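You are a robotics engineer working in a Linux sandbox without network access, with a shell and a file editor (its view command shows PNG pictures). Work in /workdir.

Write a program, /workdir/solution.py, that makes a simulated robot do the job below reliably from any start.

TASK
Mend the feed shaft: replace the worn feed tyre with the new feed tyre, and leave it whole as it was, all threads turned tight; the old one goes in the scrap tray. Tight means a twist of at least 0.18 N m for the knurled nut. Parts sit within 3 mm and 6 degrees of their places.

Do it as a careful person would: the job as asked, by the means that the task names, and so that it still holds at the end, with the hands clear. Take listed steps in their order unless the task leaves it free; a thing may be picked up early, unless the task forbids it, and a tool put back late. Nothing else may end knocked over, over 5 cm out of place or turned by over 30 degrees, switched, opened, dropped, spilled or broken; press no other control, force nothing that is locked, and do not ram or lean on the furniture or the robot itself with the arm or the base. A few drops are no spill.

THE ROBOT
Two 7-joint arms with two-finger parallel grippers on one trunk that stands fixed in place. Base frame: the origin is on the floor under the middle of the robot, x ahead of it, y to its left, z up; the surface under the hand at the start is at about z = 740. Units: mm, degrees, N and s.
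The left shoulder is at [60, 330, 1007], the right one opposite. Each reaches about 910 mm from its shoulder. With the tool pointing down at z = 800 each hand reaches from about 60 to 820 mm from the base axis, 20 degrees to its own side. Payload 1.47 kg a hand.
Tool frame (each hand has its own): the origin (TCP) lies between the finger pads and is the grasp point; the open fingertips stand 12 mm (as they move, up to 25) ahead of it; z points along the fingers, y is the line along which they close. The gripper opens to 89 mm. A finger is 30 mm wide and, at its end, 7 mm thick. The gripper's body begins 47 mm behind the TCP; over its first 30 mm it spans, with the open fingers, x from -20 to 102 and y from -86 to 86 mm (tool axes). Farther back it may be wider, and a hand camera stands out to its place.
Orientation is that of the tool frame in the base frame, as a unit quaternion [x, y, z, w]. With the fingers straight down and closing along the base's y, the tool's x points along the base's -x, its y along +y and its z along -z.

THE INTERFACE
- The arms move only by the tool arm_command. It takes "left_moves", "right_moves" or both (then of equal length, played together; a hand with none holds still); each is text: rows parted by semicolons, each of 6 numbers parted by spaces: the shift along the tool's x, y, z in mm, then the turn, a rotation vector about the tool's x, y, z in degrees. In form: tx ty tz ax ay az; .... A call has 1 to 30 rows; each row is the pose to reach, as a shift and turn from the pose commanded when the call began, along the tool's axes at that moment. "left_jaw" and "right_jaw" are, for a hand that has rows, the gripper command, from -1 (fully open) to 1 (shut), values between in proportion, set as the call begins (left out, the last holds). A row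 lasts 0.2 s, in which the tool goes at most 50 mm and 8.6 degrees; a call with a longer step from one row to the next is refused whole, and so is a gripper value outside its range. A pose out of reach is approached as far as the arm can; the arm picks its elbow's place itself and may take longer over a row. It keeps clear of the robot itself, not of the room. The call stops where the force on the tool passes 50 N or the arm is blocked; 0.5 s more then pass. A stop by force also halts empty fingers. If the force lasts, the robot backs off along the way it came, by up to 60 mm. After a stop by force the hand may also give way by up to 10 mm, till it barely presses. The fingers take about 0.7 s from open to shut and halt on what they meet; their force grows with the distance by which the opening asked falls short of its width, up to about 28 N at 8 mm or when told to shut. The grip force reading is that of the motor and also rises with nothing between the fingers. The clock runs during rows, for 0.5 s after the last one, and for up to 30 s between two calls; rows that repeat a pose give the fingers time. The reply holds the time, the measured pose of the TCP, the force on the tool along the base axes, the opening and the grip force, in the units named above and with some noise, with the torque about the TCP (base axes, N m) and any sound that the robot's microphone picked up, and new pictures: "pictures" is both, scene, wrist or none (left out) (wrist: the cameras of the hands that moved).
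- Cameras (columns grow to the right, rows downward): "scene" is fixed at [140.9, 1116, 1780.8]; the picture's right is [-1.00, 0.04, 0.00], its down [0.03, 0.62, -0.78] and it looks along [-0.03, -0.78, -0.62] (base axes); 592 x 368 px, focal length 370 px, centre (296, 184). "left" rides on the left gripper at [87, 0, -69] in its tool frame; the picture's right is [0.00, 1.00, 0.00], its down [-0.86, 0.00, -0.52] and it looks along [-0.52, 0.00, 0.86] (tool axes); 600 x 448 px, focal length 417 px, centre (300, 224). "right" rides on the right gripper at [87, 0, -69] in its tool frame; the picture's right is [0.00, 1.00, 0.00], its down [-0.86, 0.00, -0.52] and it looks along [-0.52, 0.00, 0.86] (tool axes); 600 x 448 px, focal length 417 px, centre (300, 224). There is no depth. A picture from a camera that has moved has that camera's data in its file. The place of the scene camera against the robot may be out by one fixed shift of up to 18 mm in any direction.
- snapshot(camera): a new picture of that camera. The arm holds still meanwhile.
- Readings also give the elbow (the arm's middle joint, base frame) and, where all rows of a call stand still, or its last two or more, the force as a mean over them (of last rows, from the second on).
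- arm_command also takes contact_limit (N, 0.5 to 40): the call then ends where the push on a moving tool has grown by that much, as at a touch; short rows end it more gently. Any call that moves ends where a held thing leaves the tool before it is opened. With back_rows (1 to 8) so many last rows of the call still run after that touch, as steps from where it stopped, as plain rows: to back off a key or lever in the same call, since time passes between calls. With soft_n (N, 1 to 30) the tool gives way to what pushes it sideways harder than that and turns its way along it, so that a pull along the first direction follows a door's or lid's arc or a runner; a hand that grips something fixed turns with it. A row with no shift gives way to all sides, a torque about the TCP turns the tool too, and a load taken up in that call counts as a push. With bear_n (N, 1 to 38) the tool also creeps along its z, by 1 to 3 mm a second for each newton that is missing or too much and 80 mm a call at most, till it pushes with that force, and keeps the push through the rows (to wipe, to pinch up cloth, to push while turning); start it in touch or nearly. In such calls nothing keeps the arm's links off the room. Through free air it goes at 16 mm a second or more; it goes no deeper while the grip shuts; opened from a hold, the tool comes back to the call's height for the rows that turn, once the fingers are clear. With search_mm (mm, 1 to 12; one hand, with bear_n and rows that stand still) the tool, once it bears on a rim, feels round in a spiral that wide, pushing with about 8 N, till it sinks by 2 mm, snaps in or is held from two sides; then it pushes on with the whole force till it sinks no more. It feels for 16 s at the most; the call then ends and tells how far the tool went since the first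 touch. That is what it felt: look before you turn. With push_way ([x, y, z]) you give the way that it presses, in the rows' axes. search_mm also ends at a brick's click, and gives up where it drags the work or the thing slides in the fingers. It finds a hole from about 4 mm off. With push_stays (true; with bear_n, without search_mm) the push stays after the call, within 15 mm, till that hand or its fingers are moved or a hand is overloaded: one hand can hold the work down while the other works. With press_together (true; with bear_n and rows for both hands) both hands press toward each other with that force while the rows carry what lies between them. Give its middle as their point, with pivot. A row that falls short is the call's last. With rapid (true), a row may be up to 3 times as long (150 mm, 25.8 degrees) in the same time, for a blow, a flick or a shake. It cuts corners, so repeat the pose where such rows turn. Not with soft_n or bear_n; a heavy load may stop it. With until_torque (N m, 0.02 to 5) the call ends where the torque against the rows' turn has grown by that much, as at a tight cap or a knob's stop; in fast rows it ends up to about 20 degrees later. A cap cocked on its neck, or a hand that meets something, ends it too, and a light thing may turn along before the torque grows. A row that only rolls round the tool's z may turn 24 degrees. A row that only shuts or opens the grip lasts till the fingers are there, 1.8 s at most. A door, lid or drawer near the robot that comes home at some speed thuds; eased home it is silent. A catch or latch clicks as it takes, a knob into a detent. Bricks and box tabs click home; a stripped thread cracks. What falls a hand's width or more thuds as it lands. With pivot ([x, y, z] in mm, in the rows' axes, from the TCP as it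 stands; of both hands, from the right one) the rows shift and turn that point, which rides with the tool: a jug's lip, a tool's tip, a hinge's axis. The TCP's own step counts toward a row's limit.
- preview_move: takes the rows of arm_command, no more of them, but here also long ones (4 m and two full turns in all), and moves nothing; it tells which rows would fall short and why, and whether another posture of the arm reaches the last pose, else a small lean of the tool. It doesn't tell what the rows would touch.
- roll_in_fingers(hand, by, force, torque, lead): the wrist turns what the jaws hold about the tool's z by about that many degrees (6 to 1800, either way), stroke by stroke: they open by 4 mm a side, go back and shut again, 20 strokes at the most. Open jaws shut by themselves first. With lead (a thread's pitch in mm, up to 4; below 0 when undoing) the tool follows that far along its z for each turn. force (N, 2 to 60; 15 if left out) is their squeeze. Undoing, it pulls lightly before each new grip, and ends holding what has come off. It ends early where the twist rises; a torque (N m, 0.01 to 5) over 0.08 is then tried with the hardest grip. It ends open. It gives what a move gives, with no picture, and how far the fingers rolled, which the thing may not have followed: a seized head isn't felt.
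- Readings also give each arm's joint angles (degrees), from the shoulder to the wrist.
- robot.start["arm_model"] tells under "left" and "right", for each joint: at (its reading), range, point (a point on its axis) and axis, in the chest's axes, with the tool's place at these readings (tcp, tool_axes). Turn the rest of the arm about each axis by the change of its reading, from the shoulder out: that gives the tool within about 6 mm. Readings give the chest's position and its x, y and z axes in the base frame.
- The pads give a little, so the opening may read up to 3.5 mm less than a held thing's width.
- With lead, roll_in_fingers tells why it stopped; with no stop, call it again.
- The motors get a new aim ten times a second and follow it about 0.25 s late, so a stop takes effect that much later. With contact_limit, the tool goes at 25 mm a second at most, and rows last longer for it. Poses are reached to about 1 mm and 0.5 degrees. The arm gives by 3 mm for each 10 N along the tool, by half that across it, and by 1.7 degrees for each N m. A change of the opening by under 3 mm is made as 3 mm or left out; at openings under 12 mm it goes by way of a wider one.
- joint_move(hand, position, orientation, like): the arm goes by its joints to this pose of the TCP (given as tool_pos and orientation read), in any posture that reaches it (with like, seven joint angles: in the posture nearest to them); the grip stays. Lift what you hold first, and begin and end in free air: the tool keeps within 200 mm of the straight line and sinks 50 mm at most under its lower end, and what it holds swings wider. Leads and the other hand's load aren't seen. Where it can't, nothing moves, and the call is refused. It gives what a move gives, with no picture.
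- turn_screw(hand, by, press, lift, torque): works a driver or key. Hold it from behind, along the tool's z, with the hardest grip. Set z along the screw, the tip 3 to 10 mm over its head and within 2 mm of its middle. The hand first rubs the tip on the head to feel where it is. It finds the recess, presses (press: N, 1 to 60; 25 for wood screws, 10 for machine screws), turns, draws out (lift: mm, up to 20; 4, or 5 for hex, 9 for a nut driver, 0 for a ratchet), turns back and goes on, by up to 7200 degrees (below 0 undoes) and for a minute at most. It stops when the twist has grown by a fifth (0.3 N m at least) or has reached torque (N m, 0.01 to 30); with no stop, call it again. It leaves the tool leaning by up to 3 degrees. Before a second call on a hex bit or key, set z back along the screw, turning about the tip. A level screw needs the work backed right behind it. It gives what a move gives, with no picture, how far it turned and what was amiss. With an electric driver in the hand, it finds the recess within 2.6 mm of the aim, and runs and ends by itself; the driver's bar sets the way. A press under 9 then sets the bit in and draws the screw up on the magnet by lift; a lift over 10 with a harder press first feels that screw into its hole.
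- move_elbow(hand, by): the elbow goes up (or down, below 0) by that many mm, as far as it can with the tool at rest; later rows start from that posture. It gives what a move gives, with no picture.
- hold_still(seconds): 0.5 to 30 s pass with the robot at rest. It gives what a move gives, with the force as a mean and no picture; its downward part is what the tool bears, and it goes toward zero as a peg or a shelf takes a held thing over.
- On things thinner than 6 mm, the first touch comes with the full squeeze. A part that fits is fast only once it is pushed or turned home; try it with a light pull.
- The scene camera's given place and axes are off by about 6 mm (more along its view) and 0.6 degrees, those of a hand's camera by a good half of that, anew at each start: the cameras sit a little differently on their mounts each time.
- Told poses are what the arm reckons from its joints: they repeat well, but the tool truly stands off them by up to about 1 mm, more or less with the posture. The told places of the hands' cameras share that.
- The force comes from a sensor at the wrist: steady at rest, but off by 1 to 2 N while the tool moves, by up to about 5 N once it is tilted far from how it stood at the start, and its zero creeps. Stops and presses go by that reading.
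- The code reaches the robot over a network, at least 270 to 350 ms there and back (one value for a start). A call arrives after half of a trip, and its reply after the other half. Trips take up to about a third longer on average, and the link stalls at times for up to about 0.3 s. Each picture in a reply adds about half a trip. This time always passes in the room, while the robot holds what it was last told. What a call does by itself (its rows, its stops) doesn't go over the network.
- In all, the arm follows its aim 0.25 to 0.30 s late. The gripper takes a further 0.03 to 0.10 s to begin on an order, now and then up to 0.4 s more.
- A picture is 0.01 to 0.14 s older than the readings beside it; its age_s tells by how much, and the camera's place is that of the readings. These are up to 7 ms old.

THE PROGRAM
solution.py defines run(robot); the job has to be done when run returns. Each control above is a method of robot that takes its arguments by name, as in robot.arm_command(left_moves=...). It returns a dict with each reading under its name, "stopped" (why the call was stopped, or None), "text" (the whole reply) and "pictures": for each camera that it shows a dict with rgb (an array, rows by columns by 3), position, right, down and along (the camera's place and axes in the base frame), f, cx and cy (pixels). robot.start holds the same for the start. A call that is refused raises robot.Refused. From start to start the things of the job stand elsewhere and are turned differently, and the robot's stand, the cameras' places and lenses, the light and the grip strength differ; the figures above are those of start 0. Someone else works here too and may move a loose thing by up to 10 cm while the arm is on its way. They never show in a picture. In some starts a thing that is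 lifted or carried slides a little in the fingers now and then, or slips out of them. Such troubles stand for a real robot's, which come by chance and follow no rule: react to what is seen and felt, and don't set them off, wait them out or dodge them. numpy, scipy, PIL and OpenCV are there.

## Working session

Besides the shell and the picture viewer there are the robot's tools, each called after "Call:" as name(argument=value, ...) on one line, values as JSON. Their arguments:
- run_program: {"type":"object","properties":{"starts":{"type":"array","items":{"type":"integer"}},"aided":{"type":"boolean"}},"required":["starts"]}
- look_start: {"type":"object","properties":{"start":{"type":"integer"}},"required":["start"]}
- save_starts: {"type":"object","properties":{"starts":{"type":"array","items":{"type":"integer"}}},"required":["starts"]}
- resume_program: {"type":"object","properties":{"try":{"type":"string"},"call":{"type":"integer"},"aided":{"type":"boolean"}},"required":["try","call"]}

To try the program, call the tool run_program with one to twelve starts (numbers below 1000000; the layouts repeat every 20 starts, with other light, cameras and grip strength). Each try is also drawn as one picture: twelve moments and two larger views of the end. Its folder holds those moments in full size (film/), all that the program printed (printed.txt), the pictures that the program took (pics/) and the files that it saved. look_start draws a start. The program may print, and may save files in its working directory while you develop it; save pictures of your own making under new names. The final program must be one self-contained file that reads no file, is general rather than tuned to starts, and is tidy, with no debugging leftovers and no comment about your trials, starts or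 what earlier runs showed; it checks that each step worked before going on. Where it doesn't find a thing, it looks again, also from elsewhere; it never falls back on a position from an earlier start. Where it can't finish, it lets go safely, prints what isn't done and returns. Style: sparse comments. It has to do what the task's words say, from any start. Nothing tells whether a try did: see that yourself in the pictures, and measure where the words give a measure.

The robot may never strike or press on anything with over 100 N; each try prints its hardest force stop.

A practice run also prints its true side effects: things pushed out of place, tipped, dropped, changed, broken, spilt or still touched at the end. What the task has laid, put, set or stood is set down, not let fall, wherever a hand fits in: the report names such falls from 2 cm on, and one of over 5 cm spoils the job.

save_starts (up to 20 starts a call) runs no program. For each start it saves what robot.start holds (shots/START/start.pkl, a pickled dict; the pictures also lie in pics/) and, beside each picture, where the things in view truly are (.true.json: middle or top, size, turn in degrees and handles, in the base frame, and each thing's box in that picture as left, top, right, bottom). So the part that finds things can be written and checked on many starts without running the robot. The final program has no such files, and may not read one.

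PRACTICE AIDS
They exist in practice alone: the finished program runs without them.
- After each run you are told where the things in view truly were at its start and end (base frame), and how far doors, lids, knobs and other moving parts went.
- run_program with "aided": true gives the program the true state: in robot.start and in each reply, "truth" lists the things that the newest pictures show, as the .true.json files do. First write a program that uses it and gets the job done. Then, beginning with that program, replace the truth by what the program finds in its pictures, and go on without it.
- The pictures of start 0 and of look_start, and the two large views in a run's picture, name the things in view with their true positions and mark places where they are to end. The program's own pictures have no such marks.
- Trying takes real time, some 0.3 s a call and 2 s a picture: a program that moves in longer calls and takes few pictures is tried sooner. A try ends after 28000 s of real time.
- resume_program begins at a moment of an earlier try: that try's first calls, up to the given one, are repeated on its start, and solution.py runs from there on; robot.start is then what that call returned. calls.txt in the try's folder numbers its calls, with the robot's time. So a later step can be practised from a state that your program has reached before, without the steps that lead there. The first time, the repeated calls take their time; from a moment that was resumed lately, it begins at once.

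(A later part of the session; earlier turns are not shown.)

Call:
run_program(starts=[1,2,3,4,5,6,7,8,9,15,16,19], aided=true)

```text
start 1: the program ran to its end; ended at 566 s after 322 calls; force stops 0; side effects: none; picture: runs/011_start1/film.png
truly, at the start (base frame, mm): drive gear middle [505.0, -110.0, 774.0], turned -90.0 degrees; new feed tyre middle [525.0, 117.0, 752.0], turned 108.0 degrees; long spacer middle [505.0, -110.0, 831.0], turned -90.0 degrees; guide disc middle [505.0, -110.0, 850.0], turned -90.0 degrees; brass bush middle [505.0, -110.0, 864.0], turned -90.0 degrees; knurled nut middle [505.0, -110.0, 879.0], turned -90.0 degrees; worn feed tyre middle [505.0, -110.0, 806.0], turned -90.0 degrees; scrap tray inside top [594.0, -265.0, 743.0], turned -95.0 degrees; shaft holder middle [505.0, -110.0, 813.0], turned -90.0 degrees; scrap tray middle [594.0, -265.0, 754.0], turned -95.0 degrees
truly, at the end (base frame, mm): drive gear middle [505.0, -110.0, 774.0], turned -90.0 degrees; new feed tyre middle [505.0, -110.0, 806.0], turned 91.0 degrees; long spacer middle [506.0, -110.0, 831.0], turned -89.0 degrees; guide disc middle [505.0, -110.0, 850.0], turned -88.0 degrees; brass bush middle [505.0, -110.0, 864.0], turned -86.0 degrees; knurled nut middle [505.0, -110.0, 879.0], turned -1.0 degrees; worn feed tyre middle [601.0, -268.0, 756.0], turned -94.0 degrees; scrap tray inside top [594.0, -265.0, 743.0], turned -95.0 degrees
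ove [504.7, -110.0, 942.2] F[0.2, 0.4, 0.1] Tz 0.0 w60.3 q7 -141 
 305 look#83 right visit_holder>look_from>look
       * holder [ 504.6  -109.97  740.03] 179.8 [0.94 0.95]
       * gap knurled nut 0.24 0.74
 306  542.2 ( 0.7) r screw_on>surround>move [504.3, -109.8, 928.6] F[0.1, 0.3, 0.3] Tz 0.0 w44.4 q7 -141 
 307 look#84 right screw_on>surround>look
       * holder [ 504.71 -109.95  740.03] 179.87 [0.96 0.97]
 308  544.2 ( 0.9) r screw_on>surround>move [504.2, -109.6, 898.6] F[0.1, 0.3, 0.0] Tz 0.0 w44.4 q7 -142 
 309  545.8 ( 0.9) r run_down>wind>roll [504.7, -109.5, 899.0] F[0.1, 0.3, 0.2] Tz 0.0 w40.5 q7 -155 
 310 look#85 right run_down>wind>look
       * holder [ 504.65 -109.9   740.03] 179.92 [0.96 0.97]
       * gap knurled nut 0.33 0.82
 311  547.5 ( 0.7) r run_down>wind>move [504.6, -109.5, 899.1] F[0.2, 0.2, 0.2] Tz 0.0 w40.5 q7 -155 
 312  549.0 ( 2.7) r screw_on>run_down>roll [504.8, -110.5, 898.6] F[-0.8, -0.6, 0.5] Tz -0.26 w27.3 q7 -154 stopped in row 3 (right hand): the torque grew by the amount asked; the commanded pose is now the measured one
 313  550.3 ( 2.5) r screw_on>tighten>jaw [504.8, -110.4, 898.7] F[0.2, 0.3, 0.3] Tz 0.0 w40.5 q7 -154 
 314  551.9 ( 0.9) r tighten>wind>roll [504.8, -110.2, 898.8] F[0.2, 0.3, 0.2] Tz 0.01 w40.5 q7 -91 
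 315 look#86 right tighten>wind>look
       * holder [ 504.89 -109.99  740.03] 179.93 [0.91 0.91]
       * gap knurled nut 0.09 0.86
 316  553.6 ( 0.7) r tighten>wind>move [504.8, -110.1, 898.8] F[0.2, 0.4, 0.2] Tz 0.01 w40.5 q7 -91 
 317  556.0 ( 4.8) r screw_on>tighten>roll [504.6, -109.1, 898.5] F[-0.7, 0.6, 0.9] Tz -0.19 w27.3 q7 -83 stopped in row 7 (right hand): the torque grew by the amount asked; the commanded pose is now the measured one
       * twist 0.2
 318  557.4 ( 4.6) r screw_on>tighten>roll [504.7, -109.1, 898.5] F[0.5, 0.7, 0.4] Tz -0.27 w27.3 q7 -83 stopped in row 3 (right hand): the torque grew by the amount asked; the commanded pose is now the measured one
       * twist 0.28
 319  558.6 ( 2.6) r screw_on>tighten>jaw [504.7, -109.1, 898.6] F[0.1, 0.2, 0.3] Tz 0.0 w39.9 q7 -83 
 320  561.3 ( 1.6) r visit_holder>look_from>move [505.3, -110.2, 941.7] F[0.2, 0.3, 0.3] Tz 0.0 w60.0 q7 -142 
 321 look#87 right visit_holder>look_from>look
       * holder [ 504.73 -110.04  740.03] 179.89 [0.93 0.95]
       * gap knurled nut 0.46 0.75
 322  565.3 ( 2.0) r withdraw>park>move [252.1, -521.9, 1080.8] F[0.3, 0.4, -0.1] Tz 0.0 w60.0 q7 -115 
the feed shaft is mended
real 876 s, sim 565 s

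start 2: the program ran to its end; ended at 652 s after 408 calls; force stops 0; side effects: none; picture: runs/011_start2/film.png
truly, at the start (base frame, mm): drive gear middle [605.0, -10.0, 774.0], turned -90.0 degrees; new feed tyre middle [609.0, 192.0, 752.0], turned 118.0 degrees; long spacer middle [605.0, -10.0, 831.0], turned -90.0 degrees; guide disc middle [605.0, -10.0, 850.0], turned -90.0 degrees; brass bush middle [605.0, -10.0, 864.0], turned -90.0 degrees; knurled nut middle [605.0, -10.0, 879.0], turned -90.0 degrees; worn feed tyre middle [605.0, -10.0, 806.0], turned -90.0 degrees; scrap tray inside top [684.0, -182.0, 743.0], turned -88.0 degrees
truly, at the end (base frame, mm): drive gear middle [605.0, -10.0, 774.0], turned -90.0 degrees; new feed tyre middle [605.0, -10.0, 806.0], turned 75.0 degrees; long spacer middle [605.0, -10.0, 831.0], turned -89.0 degrees; guide disc middle [605.0, -10.0, 850.0], turned -89.0 degrees; brass bush middle [604.0, -10.0, 864.0], turned -88.0 degrees; knurled nut middle [605.0, -10.0, 879.0], turned 88.0 degrees; worn feed tyre middle [686.0, -179.0, 756.0], turned -106.0 degrees; scrap tray inside top [684.0, -182.0, 743.0], turned -88.0 degrees
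truly, parts that move: brown carton back bottom flap turns from 90 (shut) to 0 (open) degrees: 0 at the start, 0 to 0 on the way, 0 at the end
 -9.74 740.35] -0.04 [0.92 0.94]
 393  629.2 ( 1.2) r screw_on>surround>move [605.5, -9.4, 898.3] F[-0.2, -0.3, 0.4] Tz 0.01 w44.4 q7 -144 
 394  630.7 ( 1.0) r run_down>wind>roll [605.3, -9.3, 898.6] F[-0.1, -0.2, 0.4] Tz -0.01 w40.5 q7 -154 
 395 look#101 right run_down>wind>look
       * holder [605.11  -9.98 740.35] 0.09 [0.97 0.96]
       * gap knurled nut 0.58 0.9
 396  632.2 ( 0.9) r run_down>wind>move [605.7, -9.3, 900.0] F[-0.2, -0.2, 0.1] Tz -0.01 w40.5 q7 -154 
 397  633.9 ( 3.1) r screw_on>run_down>roll [605.5, -10.0, 900.0] F[-1.4, 0.1, 0.9] Tz -0.17 w28.4 q7 -154 stopped in row 3 (right hand): the torque grew by the amount asked; the commanded pose is now the measured one
 398  635.2 ( 2.3) r screw_on>tighten>jaw [605.5, -10.1, 900.1] F[-0.2, -0.3, 0.2] Tz -0.01 w39.6 q7 -154 
 399  636.8 ( 1.2) r tighten>wind>roll [605.5, -9.4, 900.2] F[-0.2, -0.2, 0.2] Tz 0.0 w39.6 q7 -94 
 400 look#102 right tighten>wind>look
       * holder [605.37  -9.89 740.35] -0.1 [0.89 0.91]
       * gap knurled nut 0.56 0.76
 401  638.4 ( 0.9) r tighten>wind>move [605.7, -9.9, 899.2] F[-0.1, -0.3, 0.3] Tz 0.0 w39.6 q7 -94 
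 402  640.5 ( 4.7) r screw_on>tighten>roll [605.4, -10.1, 899.1] F[-0.4, -0.1, 0.2] Tz -0.16 w28.4 q7 -91 stopped in row 4 (right hand): the torque grew by the amount asked; the commanded pose is now the measured one
       * twist 0.16
 403  641.8 ( 4.2) r screw_on>tighten>roll [605.4, -10.1, 899.1] F[0.0, -0.1, 0.3] Tz -0.13 w28.4 q7 -91 stopped in row 3 (right hand): the torque grew by the amount asked; the commanded pose is now the measured one
       * twist 0.13
 404  643.2 ( 4.3) r screw_on>tighten>roll [605.4, -10.1, 898.9] F[-0.4, -0.4, 0.1] Tz -0.11 w28.0 q7 -90 stopped in row 3 (right hand): the torque grew by the amount asked; the commanded pose is now the measured one
       * twist 0.11
 405  644.5 ( 4.2) r screw_on>tighten>roll [605.4, -10.1, 898.8] F[-0.4, -0.4, 0.3] Tz -0.12 w28.0 q7 -90 stopped in row 3 (right hand): the torque grew by the amount asked; the commanded pose is now the measured one
       * twist 0.12
setback: the knurled nut doesn't get tight
 406  645.8 ( 2.9) r withdraw>recover>jaw [605.4, -10.0, 898.9] F[-0.4, -0.3, 0.3] Tz 0.0 w42.0 q7 -90 
 407  647.3 ( 1.1) r withdraw>recover>move [605.3, -10.4, 942.8] F[-0.4, -0.2, 0.3] Tz -0.01 w42.0 q7 -90 
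 408  652.1 ( 3.1) r withdraw>park>move [251.1, -520.0, 1079.9] F[-0.2, -0.3, 0.2] Tz 0.0 w42.0 q7 -103 
not done: screw the knurled nut on tight
real 960 s, sim 652 s

start 3: the program ran to its end; ended at 488 s after 251 calls; force stops 0; side effects: none; picture: runs/011_start3/film.png
truly, at the start (base frame, mm): drive gear middle [555.0, -10.0, 774.0], turned -90.0 degrees; new feed tyre middle [544.0, 209.0, 752.0], turned -38.0 degrees; long spacer middle [555.0, -10.0, 831.0], turned -90.0 degrees; guide disc middle [555.0, -10.0, 850.0], turned -90.0 degrees; brass bush middle [555.0, -10.0, 864.0], turned -90.0 degrees; knurled nut middle [555.0, -10.0, 879.0], turned -90.0 degrees; worn feed tyre middle [555.0, -10.0, 806.0], turned -90.0 degrees; scrap tray inside top [655.0, -193.0, 743.0], turned -92.0 degrees; shaft holder middle [555.0, -10.0, 813.0], turned -90.0 degrees
truly, at the end (base frame, mm): drive gear middle [555.0, -10.0, 774.0], turned -90.0 degrees; new feed tyre middle [554.0, -10.0, 806.0], turned -52.0 degrees; long spacer middle [555.0, -10.0, 831.0], turned -77.0 degrees; guide disc middle [491.0, -35.0, 746.0], turned 27.0 degrees; brass bush middle [525.0, -170.0, 747.0], turned -104.0 degrees; knurled nut middle [480.0, -111.0, 747.0], turned 62.0 degrees; worn feed tyre middle [658.0, -192.0, 756.0], turned -110.0 degrees; scrap tray inside top [655.0, -193.0, 743.0], turned -92.0 degrees
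249.8, -519.2, 1080.4] F[-0.2, 0.5, -0.2] Tz 0.0 w70.0 q7 -100 
 231  429.2 ( 1.9) l locate>look_from>move [491.8, -34.4, 941.1] F[0.8, -0.4, 0.5] Tz -0.01 w70.0 q7 -156 
 232 look#66 left locate>look_from>look
       * located guide disc [491.22 -34.86 746.5 ] 0.0 0.96
setback: neither hand can get at the guide disc
 233  433.7 ( 2.2) l use>park>move [249.6, 521.0, 1078.8] F[-0.1, 0.2, -0.1] Tz 0.0 w70.0 q7 -90 
 234  437.5 ( 2.0) r locate>look_from>move [490.2, -33.9, 941.0] F[0.1, 0.3, -0.1] Tz 0.01 w70.0 q7 -146 
 235 look#67 right locate>look_from>look
       * located guide disc [491.31 -34.81 746.5 ] 0.0 0.97
 236  441.8 ( 2.0) r use>park>move [248.7, -519.8, 1080.7] F[0.0, 0.2, -0.1] Tz 0.0 w70.0 q7 -99 
 237  446.4 ( 2.3) l locate>look_from>move [491.9, -33.1, 942.2] F[0.1, -0.2, 0.1] Tz -0.01 w70.0 q7 -157 
 238 look#68 left locate>look_from>look
       * located guide disc [491.14 -34.91 746.5 ] 0.0 0.97
setback: neither hand can get at the guide disc
 239  450.9 ( 2.2) l use>park>move [250.1, 520.6, 1079.0] F[0.0, -0.2, 0.5] Tz 0.0 w70.0 q7 -88 
 240  455.3 ( 2.2) r locate>look_from>move [490.5, -35.5, 941.9] F[0.2, 0.0, -0.4] Tz 0.0 w70.0 q7 -147 
 241 look#69 right locate>look_from>look
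       * located guide disc [491.56 -34.78 746.5 ] 0.0 0.96
 242  459.6 ( 2.0) r use>park>move [248.9, -520.6, 1080.2] F[0.4, 0.2, -0.4] Tz -0.01 w70.0 q7 -99 
 243  463.6 ( 2.2) l locate>look_from>move [491.0, -34.3, 940.9] F[-0.2, 0.3, -0.1] Tz -0.01 w70.0 q7 -158 
 244 look#70 left locate>look_from>look
       * located guide disc [491.34 -34.98 746.5 ] 0.0 0.96
setback: neither hand can get at the guide disc
 245  469.1 ( 2.6) l use>park>move [250.4, 518.2, 1079.1] F[0.0, -0.2, 0.1] Tz -0.01 w70.0 q7 -88 
 246  472.7 ( 1.9) r locate>look_from>move [490.6, -34.4, 939.8] F[0.1, 0.1, -0.7] Tz 0.0 w70.0 q7 -147 
 247 look#71 right locate>look_from>look
       * located guide disc [491.73 -34.76 746.5 ] 0.0 0.95
 248  477.9 ( 2.4) r use>park>move [250.1, -518.3, 1078.4] F[0.1, 0.1, -0.1] Tz 0.01 w70.0 q7 -97 
 249  482.8 ( 2.5) l locate>look_from>move [491.6, -35.6, 942.9] F[0.0, 0.1, 0.2] Tz 0.0 w70.0 q7 -119 
 250 look#72 left locate>look_from>look
       * located guide disc [491.53 -34.88 746.5 ] 0.0 0.97
setback: neither hand can get at the guide disc
 251  487.4 ( 2.1) l withdraw>park>move [249.1, 520.6, 1080.0] F[-0.1, -0.2, 0.0] Tz -0.01 w70.0 q7 -88 
not done: fit the guide disc; fit the brass bush; screw the knurled nut on tight
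real 572 s, sim 487 s

start 4: the program ran to its end; ended at 540 s after 291 calls; force stops 0; side effects: fs nut on the floor; picture: runs/011_start4/film.png
truly, at the start (base frame, mm): drive gear middle [555.0, -60.0, 774.0], turned -90.0 degrees; new feed tyre middle [537.0, 145.0, 752.0], turned 96.0 degrees; long spacer middle [555.0, -60.0, 831.0], turned -90.0 degrees; guide disc middle [555.0, -60.0, 850.0], turned -90.0 degrees; brass bush middle [555.0, -60.0, 864.0], turned -90.0 degrees; knurled nut middle [555.0, -60.0, 879.0], turned -90.0 degrees; worn feed tyre middle [555.0, -60.0, 806.0], turned -90.0 degrees; scrap tray inside top [670.0, -212.0, 743.0], turned -89.0 degrees; shaft holder middle [555.0, -60.0, 813.0], turned -90.0 degrees; folder parts board middle [643.0, 359.0, 744.0], turned -90.0 degrees
truly, at the end (base frame, mm): drive gear middle [555.0, -60.0, 774.0], turned -90.0 degrees; new feed tyre middle [555.0, -60.0, 806.0], turned 80.0 degrees; long spacer middle [555.0, -60.0, 831.0], turned -89.0 degrees; guide disc middle [555.0, -60.0, 850.0], turned -83.0 degrees; brass bush middle [555.0, -60.0, 864.0], turned -89.0 degrees; knurled nut middle [522.0, -246.0, 14.0], turned 6.0 degrees; worn feed tyre middle [669.0, -213.0, 756.0], turned -92.0 degrees
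ve [640.9, -291.1, 848.5] F[-0.1, -0.5, 0.1] Tz 0.0 w48.1 q7 -131 
 266 look#81 right shift>pick>look
       * close knurled nut [ 641.79 -275.27  773.28] 90.0 0.49 0.56
 267  475.9 ( 0.7) r shift>pick>move [642.7, -292.7, 837.0] F[0.2, -0.5, 0.6] Tz 0.03 w48.1 q7 -132 
 268  478.7 ( 1.5) r shift>pick>move [642.2, -290.9, 788.7] F[0.0, -0.5, 0.6] Tz 0.01 w48.1 q7 -136 
 269  480.2 ( 0.9) r pick>close_on>jaw [642.1, -290.7, 788.8] F[0.0, -0.5, 0.6] Tz 0.01 w0.0 q7 -136 
setback: the fingers missed the knurled nut
 270  481.5 ( 0.7) r recover>jaw [642.1, -290.7, 788.8] F[-0.2, -0.5, 0.6] Tz -0.01 w14.0 q7 -136 
 271  484.0 ( 1.4) r recover>move [642.4, -291.6, 942.2] F[-0.3, -0.4, 0.2] Tz -0.02 w14.0 q7 -123 
 272  486.9 ( 1.6) r locate>look_from>move [641.6, -275.5, 942.4] F[0.1, -0.8, 0.2] Tz 0.0 w69.9 q7 -147 
 273 look#82 right locate>look_from>look
       * located knurled nut [ 649.8  -273.2   775.33] 90.0 0.49
 274  491.7 ( 2.3) r use>park>move [249.4, -519.4, 1080.1] F[0.2, -0.8, 0.5] Tz -0.01 w69.9 q7 -113 
 275  496.9 ( 2.7) l locate>look_from>move [521.2, -141.1, 942.3] F[-0.2, 0.2, -0.4] Tz -0.01 w69.9 q7 -139 
 276 look#83 left locate>look_from>look
 277  500.2 ( 1.5) l locate>look_from>move [626.2, -7.3, 941.7] F[-0.4, -0.1, 0.1] Tz 0.02 w69.9 q7 -141 
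 278 look#84 left locate>look_from>look
 279  505.1 ( 2.2) l locate>look_from>move [674.7, 90.1, 941.6] F[0.0, 0.2, 0.1] Tz 0.01 w69.9 q7 -141 
 280 look#85 left locate>look_from>look
setback: the knurled nut isn't seen clearly
 281  509.0 ( 1.8) l locate>look_from>move [719.0, 302.3, 941.0] F[0.2, 0.5, 0.0] Tz 0.01 w69.9 q7 -143 
 282 look#86 left locate>look_from>look
 283  512.5 ( 1.6) l locate>look_from>move [713.8, 240.4, 942.1] F[0.5, 0.3, 0.3] Tz 0.01 w69.9 q7 -143 
 284 look#87 left locate>look_from>look
 285  517.6 ( 2.4) l use>park>move [248.6, 519.7, 1079.0] F[-0.1, 0.3, 0.1] Tz 0.01 w69.9 q7 -118 
 286  522.4 ( 2.7) r sweep>look_from>move [451.0, 145.7, 1029.2] F[0.1, -0.6, 0.2] Tz 0.0 w88.8 q7 -127 
 287 look#88 right sweep>look_from>look
 288  529.1 ( 3.3) r use>park>move [250.5, -518.9, 1080.6] F[0.1, -0.6, 0.4] Tz 0.0 w88.8 q7 -112 
 289  533.5 ( 2.4) l locate>look_from>move [669.5, 78.0, 943.0] F[0.0, 0.1, 0.2] Tz 0.01 w69.9 q7 -141 
 290 look#89 left locate>look_from>look
setback: the knurled nut isn't seen clearly
 291  540.3 ( 3.3) l withdraw>park>move [250.5, 518.8, 1079.8] F[0.1, 0.3, 0.2] Tz 0.01 w69.9 q7 -118 
not done: screw the knurled nut on tight
real 655 s, sim 540 s

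start 5: the program ran to its end; ended at 724 s after 345 calls; force stops 0; side effects: fs nut on the floor; picture: runs/011_start5/film.png
truly, at the start (base frame, mm): drive gear middle [605.0, -160.0, 774.0], turned -90.0 degrees; short spacer middle [605.0, -160.0, 787.0], turned -90.0 degrees; new feed tyre middle [591.0, -26.0, 752.0], turned 38.0 degrees; long spacer middle [605.0, -160.0, 831.0], turned -90.0 degrees; guide disc middle [605.0, -160.0, 850.0], turned -90.0 degrees; brass bush middle [605.0, -160.0, 864.0], turned -90.0 degrees; knurled nut middle [605.0, -160.0, 879.0], turned -90.0 degrees; worn feed tyre middle [605.0, -160.0, 806.0], turned -90.0 degrees; scrap tray inside top [677.0, -333.0, 743.0], turned -82.0 degrees; scrap tray middle [677.0, -333.0, 754.0], turned -82.0 degrees; shaft holder middle [605.0, -160.0, 813.0], turned -90.0 degrees
truly, at the end (base frame, mm): drive gear middle [605.0, -160.0, 774.0], turned -90.0 degrees; new feed tyre middle [605.0, -160.0, 806.0], turned 24.0 degrees; long spacer middle [605.0, -160.0, 831.0], turned -91.0 degrees; guide disc middle [606.0, -160.0, 850.0], turned -95.0 degrees; brass bush middle [606.0, -160.0, 864.0], turned -91.0 degrees; knurled nut middle [-315.0, -642.0, 14.0], turned -151.0 degrees; worn feed tyre middle [670.0, -334.0, 756.0], turned -108.0 degrees; scrap tray inside top [677.0, -333.0, 743.0], turned -82.0 degrees
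.6, 0.1, -0.3] Tz -0.02 w70.0 q7 -125 
 317 look#93 right locate>look_from>look
 318  645.0 ( 2.0) r locate>look_from>move [614.7, -290.6, 942.2] F[0.6, -0.1, -0.1] Tz -0.02 w70.0 q7 -126 
 319 look#94 right locate>look_from>look
 320  649.1 ( 2.1) r sweep>look_from>move [503.2, -244.4, 1030.2] F[0.0, -0.4, -0.1] Tz -0.02 w88.8 q7 -158 
 321 look#95 right sweep>look_from>look
 322  654.9 ( 3.0) r locate>look_from>move [717.6, -280.9, 941.4] F[0.1, -0.2, 0.0] Tz -0.02 w70.0 q7 -126 
 323 look#96 right locate>look_from>look
setback: the knurled nut isn't seen clearly
 324  661.2 ( 3.4) r use>park>move [251.3, -519.9, 1080.0] F[0.3, 0.1, 0.0] Tz -0.01 w70.0 q7 -153 
 325  665.1 ( 2.4) l locate>look_from>move [636.5, 6.7, 941.9] F[0.9, -0.3, 0.8] Tz 0.03 w70.0 q7 -145 
 326 look#97 left locate>look_from>look
 327  671.7 ( 3.6) l use>park>move [250.7, 519.4, 1078.3] F[0.3, -0.4, 0.2] Tz 0.02 w70.0 q7 -108 
 328  675.5 ( 2.3) r sweep>look_from>move [461.6, -181.2, 1029.5] F[0.4, 0.2, -0.4] Tz -0.01 w88.8 q7 -166 
 329 look#98 right sweep>look_from>look
 330  683.0 ( 3.9) r use>park>move [251.1, -519.0, 1080.8] F[0.1, 0.0, -0.2] Tz -0.01 w88.8 q7 -153 
 331  687.0 ( 2.4) l locate>look_from>move [649.5, 30.5, 940.7] F[0.3, -0.6, -0.7] Tz 0.02 w70.0 q7 -146 
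 332 look#99 left locate>look_from>look
 333  690.4 ( 1.7) l locate>look_from>move [634.8, 6.0, 941.7] F[0.2, -0.5, 0.0] Tz 0.02 w70.0 q7 -146 
 334 look#100 left locate>look_from>look
 335  697.4 ( 3.9) l use>park>move [251.2, 519.9, 1081.0] F[0.2, -0.3, 0.1] Tz 0.02 w70.0 q7 -107 
 336  700.7 ( 2.0) r sweep>look_from>move [462.7, -180.0, 1030.1] F[0.2, -0.3, -0.3] Tz -0.02 w88.8 q7 -165 
 337 look#101 right sweep>look_from>look
setback: the knurled nut isn't seen clearly
 338  707.0 ( 3.3) r use>park>move [249.9, -520.3, 1079.0] F[0.3, 0.0, -0.7] Tz -0.01 w88.8 q7 -153 
 339  710.9 ( 2.3) l locate>look_from>move [651.1, 35.1, 940.4] F[0.2, -0.4, -0.9] Tz 0.0 w70.0 q7 -147 
 340 look#102 left locate>look_from>look
 341  713.5 ( 1.3) l locate>look_from>move [634.2, 5.7, 941.4] F[0.7, 1.1, -1.0] Tz 0.03 w70.0 q7 -146 
 342 look#103 left locate>look_from>look
 343  717.0 ( 1.8) l locate>look_from>move [602.9, -44.3, 942.6] F[0.4, -0.5, -0.3] Tz 0.03 w70.0 q7 -146 
 344 look#104 left locate>look_from>look
setback: the knurled nut isn't seen clearly
 345  723.4 ( 3.3) l withdraw>park>move [250.5, 519.6, 1079.3] F[0.2, -0.2, -0.3] Tz 0.03 w70.0 q7 -104 
not done: screw the knurled nut on tight
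real 818 s, sim 723 s

start 6: the program ran to its end; ended at 553 s after 311 calls; force stops 0; side effects: none; picture: runs/011_start6/film.png
truly, at the start (base frame, mm): drive gear middle [605.0, -110.0, 774.0], turned -90.0 degrees; new feed tyre middle [635.0, -3.0, 752.0], turned 136.0 degrees; long spacer middle [605.0, -110.0, 831.0], turned -90.0 degrees; guide disc middle [605.0, -110.0, 850.0], turned -90.0 degrees; brass bush middle [605.0, -110.0, 864.0], turned -90.0 degrees; knurled nut middle [605.0, -110.0, 879.0], turned -90.0 degrees; worn feed tyre middle [605.0, -110.0, 806.0], turned -90.0 degrees; scrap tray inside top [687.0, -278.0, 743.0], turned -112.0 degrees; shaft holder middle [605.0, -110.0, 813.0], turned -90.0 degrees
truly, at the end (base frame, mm): drive gear middle [605.0, -110.0, 774.0], turned -90.0 degrees; new feed tyre middle [605.0, -110.0, 806.0], turned 122.0 degrees; long spacer middle [605.0, -110.0, 831.0], turned -91.0 degrees; guide disc middle [605.0, -110.0, 850.0], turned -90.0 degrees; brass bush middle [605.0, -110.0, 864.0], turned -90.0 degrees; knurled nut middle [604.0, -110.0, 879.0], turned 126.0 degrees; worn feed tyre middle [684.0, -278.0, 756.0], turned -108.0 degrees; scrap tray inside top [687.0, -278.0, 743.0], turned -112.0 degrees
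move [603.7, -109.0, 942.2] F[0.2, 0.0, -0.2] Tz 0.0 w41.1 q7 -89 
 294  526.9 ( 1.8) r visit_holder>look_from>move [604.6, -109.0, 941.9] F[0.1, -0.3, -0.1] Tz 0.01 w60.3 q7 -153 
 295 look#76 right visit_holder>look_from>look
       * holder [ 604.05 -109.31  739.73] 0.3 [0.9  0.92]
       * gap knurled nut 0.43 0.88
 296  529.2 ( 1.1) r screw_on>surround>move [603.9, -109.2, 929.2] F[0.2, -0.3, 0.3] Tz 0.01 w44.5 q7 -153 
 297 look#77 right screw_on>surround>look
       * holder [ 604.16 -109.34  739.73] 0.3 [0.9  0.93]
 298  532.1 ( 1.5) r screw_on>surround>move [604.6, -108.7, 899.4] F[0.4, -0.1, -0.2] Tz 0.01 w44.5 q7 -154 
 299  533.4 ( 0.8) r run_down>wind>roll [604.6, -108.8, 899.5] F[0.4, -0.3, 0.0] Tz 0.01 w40.3 q7 -155 
 300 look#78 right run_down>wind>look
       * holder [ 605.13 -109.4   739.73] 0.41 [0.91 0.92]
       * gap knurled nut -0.46 0.85
 301  535.1 ( 0.8) r run_down>wind>move [605.7, -109.4, 899.3] F[0.2, -0.1, 0.1] Tz 0.01 w40.3 q7 -155 
 302  536.7 ( 2.7) r screw_on>run_down>roll [605.8, -109.9, 898.3] F[-0.3, -0.5, 0.5] Tz -0.24 w27.3 q7 -154 stopped in row 3 (right hand): the torque grew by the amount asked; the commanded pose is now the measured one
 303  538.0 ( 2.6) r screw_on>tighten>jaw [605.8, -109.8, 898.4] F[0.5, -0.3, 0.0] Tz 0.01 w40.0 q7 -154 
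 304  539.7 ( 1.0) r tighten>wind>roll [606.2, -110.2, 898.7] F[0.6, 0.1, -0.3] Tz 0.01 w40.0 q7 -95 
 305 look#79 right tighten>wind>look [knurled nut [604.0, -110.0, 879.0] tilt 0 yaw 126.0] [shaft holder [604.0, -110.0, 813.0] tilt 0 yaw -90.0]
       * holder [ 603.92 -109.45  739.73] -0.15 [0.93 0.91]
       * gap knurled nut -0.18 0.98
 306  541.5 ( 0.8) r tighten>wind>move [604.0, -109.2, 898.4] F[0.2, -0.4, -0.2] Tz 0.0 w40.0 q7 -96 
 307  544.2 ( 5.9) r screw_on>tighten>roll [604.0, -109.2, 898.0] F[1.7, 0.3, -0.1] Tz -0.29 w27.3 q7 -88 stopped in row 6 (right hand): the torque grew by the amount asked; the commanded pose is now the measured one
       * twist 0.29
 308  545.5 ( 2.5) r screw_on>tighten>jaw [604.0, -109.1, 898.1] F[0.3, -0.3, -0.2] Tz 0.01 w40.3 q7 -89 
 309  548.6 ( 1.8) r visit_holder>look_from>move [604.1, -109.4, 942.7] F[0.1, 0.0, 0.2] Tz 0.01 w60.3 q7 -153 
 310 look#80 right visit_holder>look_from>look
       * holder [ 603.51 -109.56  739.73] -0.24 [0.92 0.94]
       * gap knurled nut 0.52 0.84
 311  553.0 ( 2.2) r withdraw>park>move [250.6, -520.8, 1080.2] F[0.4, -0.2, 0.1] Tz 0.01 w60.3 q7 -100 
the feed shaft is mended
real 850 s, sim 553 s

start 7: the program ran to its end; ended at 667 s after 398 calls; force stops 0; side effects: none; picture: runs/011_start7/film.png
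truly, at the start (base frame, mm): drive gear middle [505.0, -110.0, 774.0], turned -90.0 degrees; new feed tyre middle [512.0, 81.0, 752.0], turned 107.0 degrees; long spacer middle [505.0, -110.0, 831.0], turned -90.0 degrees; guide disc middle [505.0, -110.0, 850.0], turned -90.0 degrees; brass bush middle [505.0, -110.0, 864.0], turned -90.0 degrees; knurled nut middle [505.0, -110.0, 879.0], turned -90.0 degrees; worn feed tyre middle [505.0, -110.0, 806.0], turned -90.0 degrees; scrap tray inside top [596.0, -283.0, 743.0], turned -93.0 degrees; shaft holder middle [505.0, -110.0, 813.0], turned -90.0 degrees; scrap tray middle [596.0, -283.0, 754.0], turned -93.0 degrees
truly, at the end (base frame, mm): drive gear middle [504.0, -110.0, 774.0], turned -90.0 degrees; new feed tyre middle [505.0, -110.0, 806.0], turned 92.0 degrees; long spacer middle [504.0, -110.0, 831.0], turned -88.0 degrees; guide disc middle [504.0, -110.0, 850.0], turned -88.0 degrees; brass bush middle [504.0, -110.0, 864.0], turned -89.0 degrees; knurled nut middle [505.0, -110.0, 879.0], turned -10.0 degrees; worn feed tyre middle [605.0, -283.0, 756.0], turned -111.0 degrees; scrap tray inside top [596.0, -283.0, 743.0], turned -93.0 degrees
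 -179.7 [0.91 0.91]
 383  641.9 ( 1.2) r screw_on>surround>move [504.9, -109.8, 898.8] F[0.5, -0.2, 0.8] Tz 0.03 w44.4 q7 -102 
 384  644.0 ( 1.7) r run_down>wind>roll [505.0, -109.6, 899.3] F[0.4, -0.3, 0.3] Tz 0.02 w40.2 q7 -152 
 385 look#95 right run_down>wind>look
       * holder [ 505.   -110.33  740.92] -179.52 [0.94 0.93]
       * gap knurled nut 1.35 0.93
 386  645.6 ( 0.8) r run_down>wind>move [505.0, -110.0, 900.1] F[0.3, -0.7, 0.4] Tz 0.02 w40.2 q7 -152 
 387  647.2 ( 3.1) r screw_on>run_down>roll [503.9, -110.4, 900.1] F[-1.5, -1.6, 1.0] Tz -0.14 w28.0 q7 -151 stopped in row 3 (right hand): the torque grew by the amount asked; the commanded pose is now the measured one
 388  648.5 ( 2.6) r screw_on>tighten>jaw [504.4, -109.3, 900.1] F[0.5, -0.9, 0.4] Tz 0.02 w39.9 q7 -151 
 389  650.3 ( 1.3) r tighten>wind>roll [504.7, -110.1, 900.0] F[0.3, 0.0, 0.6] Tz 0.02 w39.9 q7 -94 
 390 look#96 right tighten>wind>look
       * holder [ 504.91 -109.88  740.92] -179.24 [0.92 0.9 ]
       * gap knurled nut 1.12 0.97
 391  652.0 ( 0.9) r tighten>wind>move [505.8, -109.2, 900.0] F[0.4, 0.0, 0.5] Tz 0.02 w39.9 q7 -94 
 392  656.7 (13.0) r screw_on>tighten>roll [504.9, -109.8, 899.7] F[1.2, 1.2, 0.7] Tz -0.08 w27.3 q7 -73 stopped in row 14 (right hand): the torque grew by the amount asked; the commanded pose is now the measured one
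       * twist 0.1
 393  658.1 ( 5.4) r screw_on>tighten>roll [504.9, -109.7, 899.7] F[-1.1, -1.9, 1.5] Tz -0.15 w27.3 q7 -73 stopped in row 3 (right hand): the torque grew by the amount asked; the commanded pose is now the measured one
       * twist 0.17
 394  659.5 ( 5.1) r screw_on>tighten>roll [504.9, -109.7, 899.6] F[1.5, 1.2, 1.0] Tz -0.18 w27.3 q7 -73 stopped in row 3 (right hand): the torque grew by the amount asked; the commanded pose is now the measured one
       * twist 0.2
 395  660.9 ( 4.8) r screw_on>tighten>roll [504.9, -109.7, 899.6] F[0.7, 0.3, 0.6] Tz -0.09 w27.3 q7 -73 stopped in row 3 (right hand): the torque grew by the amount asked; the commanded pose is now the measured one
       * twist 0.11
setback: the knurled nut doesn't get tight
 396  662.2 ( 2.8) r withdraw>recover>jaw [504.8, -109.5, 899.5] F[0.5, -0.1, 0.6] Tz 0.02 w41.3 q7 -73 
 397  663.7 ( 1.0) r withdraw>recover>move [504.8, -109.6, 942.5] F[0.2, -0.5, 0.6] Tz 0.02 w41.3 q7 -75 
 398  667.3 ( 2.4) r withdraw>park>move [251.4, -522.0, 1079.3] F[1.1, -0.8, 0.9] Tz 0.02 w41.3 q7 -78 
not done: screw the knurled nut on tight
real 1111 s, sim 667 s

start 8: the program ran to its end; ended at 566 s after 312 calls; force stops 0; side effects: none; picture: runs/011_start8/film.png
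truly, at the start (base frame, mm): drive gear middle [605.0, -10.0, 774.0], turned -90.0 degrees; new feed tyre middle [635.0, 157.0, 752.0], turned -97.0 degrees; long spacer middle [605.0, -10.0, 831.0], turned -90.0 degrees; guide disc middle [605.0, -10.0, 850.0], turned -90.0 degrees; brass bush middle [605.0, -10.0, 864.0], turned -90.0 degrees; knurled nut middle [605.0, -10.0, 879.0], turned -90.0 degrees; worn feed tyre middle [605.0, -10.0, 806.0], turned -90.0 degrees; scrap tray inside top [697.0, -170.0, 743.0], turned -85.0 degrees
truly, at the end (base frame, mm): drive gear middle [605.0, -10.0, 774.0], turned -90.0 degrees; new feed tyre middle [605.0, -10.0, 806.0], turned -107.0 degrees; long spacer middle [605.0, -10.0, 831.0], turned -82.0 degrees; guide disc middle [605.0, -10.0, 850.0], turned -89.0 degrees; brass bush middle [605.0, -10.0, 864.0], turned -88.0 degrees; knurled nut middle [605.0, -10.0, 879.0], turned 110.0 degrees; worn feed tyre middle [700.0, -175.0, 756.0], turned -103.0 degrees; scrap tray inside top [697.0, -170.0, 743.0], turned -85.0 degrees
led nut doesn't get tight
 293  536.1 ( 2.7) r recover>jaw [604.9, -9.8, 899.5] F[0.0, 0.5, 0.3] Tz 0.0 w41.1 q7 -93 
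 294  537.7 ( 0.9) r recover>move [604.8, -10.2, 942.3] F[-0.2, 0.1, 0.3] Tz -0.01 w41.1 q7 -92 
 295  540.4 ( 1.6) r visit_holder>look_from>move [604.9, -10.1, 942.1] F[0.0, 0.4, 0.1] Tz -0.01 w60.3 q7 -150 
 296 look#77 right visit_holder>look_from>look
       * holder [605.13  -9.56 740.05] 179.2 [0.97 0.96]
       * gap knurled nut -0.31 0.88
 297  542.1 ( 0.8) r screw_on>surround>move [605.3, -9.6, 929.6] F[0.2, 0.3, 0.4] Tz 0.0 w44.5 q7 -149 
 298 look#78 right screw_on>surround>look
       * holder [605.28  -9.47 740.05] 179.22 [0.96 0.94]
 299  544.3 ( 1.0) r screw_on>surround>move [605.0, -9.5, 897.9] F[0.2, 0.3, 0.4] Tz 0.0 w44.5 q7 -150 
 300  545.8 ( 0.9) r run_down>wind>roll [605.3, -9.2, 898.7] F[0.3, 0.9, 0.7] Tz -0.01 w40.3 q7 -155 
 301 look#79 right run_down>wind>look
       * holder [605.4   -9.6  740.05] 179.19 [0.96 0.95]
       * gap knurled nut -0.05 0.8
 302  547.6 ( 0.8) r run_down>wind>move [605.3, -9.1, 898.5] F[0.1, 0.4, 0.3] Tz -0.01 w40.3 q7 -155 
 303  549.1 ( 2.3) r screw_on>run_down>roll [605.5, -10.0, 898.0] F[0.0, 0.6, 0.2] Tz -0.1 w28.1 q7 -154 stopped in row 3 (right hand): the torque grew by the amount asked; the commanded pose is now the measured one
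 304  550.4 ( 2.4) r screw_on>tighten>jaw [605.5, -10.0, 898.1] F[-0.1, 0.6, 0.1] Tz 0.0 w39.5 q7 -154 
 305  552.3 ( 1.2) r tighten>wind>roll [605.1, -10.0, 898.2] F[0.2, 0.5, 0.2] Tz -0.01 w39.5 q7 -95 
 306 look#80 right tighten>wind>look
       * holder [605.02  -9.92 740.05] 178.99 [0.96 0.95]
       * gap knurled nut 0.14 0.9
 307  554.0 ( 0.8) r tighten>wind>move [605.4, -9.9, 899.7] F[0.1, 0.3, 0.4] Tz -0.01 w39.5 q7 -95 
 308  555.7 ( 3.2) r screw_on>tighten>roll [605.0, -9.9, 899.8] F[0.3, 1.0, 0.2] Tz -0.29 w27.3 q7 -93 stopped in row 4 (right hand): the torque grew by the amount asked; the commanded pose is now the measured one
       * twist 0.28
 309  557.0 ( 2.5) r screw_on>tighten>jaw [605.0, -9.9, 899.8] F[0.1, 0.6, 0.2] Tz 0.0 w40.3 q7 -94 
 310  559.9 ( 1.7) r visit_holder>look_from>move [604.7, -10.3, 941.4] F[0.0, 0.6, 0.1] Tz -0.01 w60.3 q7 -150 
 311 look#81 right visit_holder>look_from>look
       * holder [605.31  -9.77 740.05] 179.19 [0.97 0.96]
       * gap knurled nut -0.28 0.86
 312  565.5 ( 2.8) r withdraw>park>move [252.9, -522.0, 1081.5] F[0.2, 0.4, 0.4] Tz -0.01 w60.3 q7 -102 
the feed shaft is mended
real 848 s, sim 566 s

start 9: the program ran to its end; ended at 170 s after 85 calls; force stops 16, the hardest at 82 N; side effects: fs holder was pushed out of place; fs guide is still touched; fs nut is still touched; picture: runs/011_start9/film.png
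truly, at the start (base frame, mm): drive gear middle [505.0, -10.0, 774.0], turned -90.0 degrees; new feed tyre middle [543.0, 238.0, 752.0], turned -158.0 degrees; long spacer middle [505.0, -10.0, 831.0], turned -90.0 degrees; guide disc middle [505.0, -10.0, 850.0], turned -90.0 degrees; brass bush middle [505.0, -10.0, 864.0], turned -90.0 degrees; knurled nut middle [505.0, -10.0, 879.0], turned -90.0 degrees; worn feed tyre middle [505.0, -10.0, 806.0], turned -90.0 degrees; scrap tray inside top [584.0, -168.0, 743.0], turned -102.0 degrees; shaft holder middle [505.0, -10.0, 813.0], turned -90.0 degrees
truly, at the end (base frame, mm): drive gear middle [473.0, -126.0, 774.0], turned 49.0 degrees; new feed tyre middle [543.0, 238.0, 752.0], turned -158.0 degrees; long spacer middle [474.0, -126.0, 831.0], turned 75.0 degrees; guide disc middle [474.0, -125.0, 851.0], turned 81.0 degrees; brass bush middle [473.0, -126.0, 865.0], turned 81.0 degrees; knurled nut middle [473.0, -125.0, 887.0], turned -60.0 degrees; worn feed tyre middle [473.0, -126.0, 806.0], turned 63.0 degrees; scrap tray inside top [600.0, -177.0, 743.0], turned -103.0 degrees; shaft holder middle [473.0, -126.0, 814.0], turned 48.0 degrees; scrap tray middle [600.0, -177.0, 754.0], turned -103.0 degrees; leaflet middle [784.0, 44.0, 873.0], turned -88.0 degrees
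n the tool passed its limit at 60 N (the readings are from after the stop); the commanded pose is now the measured one
  79  158.3 (27.7) r put_aside>set_down>move [466.4, -110.2, 896.5] F[-2.8, 3.2, -18.7] Tz 0.0 w26.9 q7 25 stops so far: 13, the hardest at 82 N | stopped in row 24 (right hand): the force on the tool passed its limit at 57 N (the readings are from after the stop); the commanded pose is now the measured one
setback: the right arm fell short of its aim: stopped in row 24 (right hand): the force on the tool passed its limit at 57 N (the readings are from after the stop); the commanded pose is now the measured one
  81  162.4 (15.9) r put_aside>set_down>move [468.6, -126.8, 883.4] F[-2.0, -0.9, -13.2] Tz 0.02 w26.9 q7 -43 stops so far: 14, the hardest at 82 N | stopped in row 15 (right hand): the force on the tool passed its limit at 62 N (the readings are from after the stop); the commanded pose is now the measured one
setback: the right arm fell short of its aim: stopped in row 15 (right hand): the force on the tool passed its limit at 62 N (the readings are from after the stop); the commanded pose is now the measured one
  83  167.4 (19.4) r put_aside>set_down>move [463.0, -117.5, 881.3] F[-4.2, -0.8, -11.1] Tz -0.05 w26.9 q7 63 stops so far: 15, the hardest at 82 N | stopped in row 19 (right hand): the force on the tool passed its limit at 61 N (the readings are from after the stop); the commanded pose is now the measured one
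setback: the right arm fell short of its aim: stopped in row 19 (right hand): the force on the tool passed its limit at 61 N (the readings are from after the stop); the commanded pose is now the measured one
  85  170.1 (10.0) r put_aside>set_down>move [463.4, -121.4, 881.0] F[-1.7, -3.4, -8.6] Tz 0.03 w26.3 q7 64 stops so far: 16, the hardest at 82 N | stopped in row 8 (right hand): the force on the tool passed its limit at 82 N (the readings are from after the stop); the commanded pose is now the measured one
setback: the right arm fell short of its aim: stopped in row 8 (right hand): the force on the tool passed its limit at 82 N (the readings are from after the stop); the commanded pose is now the measured one
not done: take off the knurled nut; take off the brass bush; take off the guide disc; take off the long spacer; put the worn feed tyre in the scrap tray; fit the new feed tyre; fit the long spacer; fit the guide disc; fit the brass bush; screw the knurled nut on tight; clear the hands
real 581 s, sim 170 s

start 15: the program ran to its end; ended at 169 s after 86 calls; force stops 16, the hardest at 82 N; side effects: fs holder was pushed out of place; fs guide is still touched; fs nut is still touched; picture: runs/011_start15/film.png
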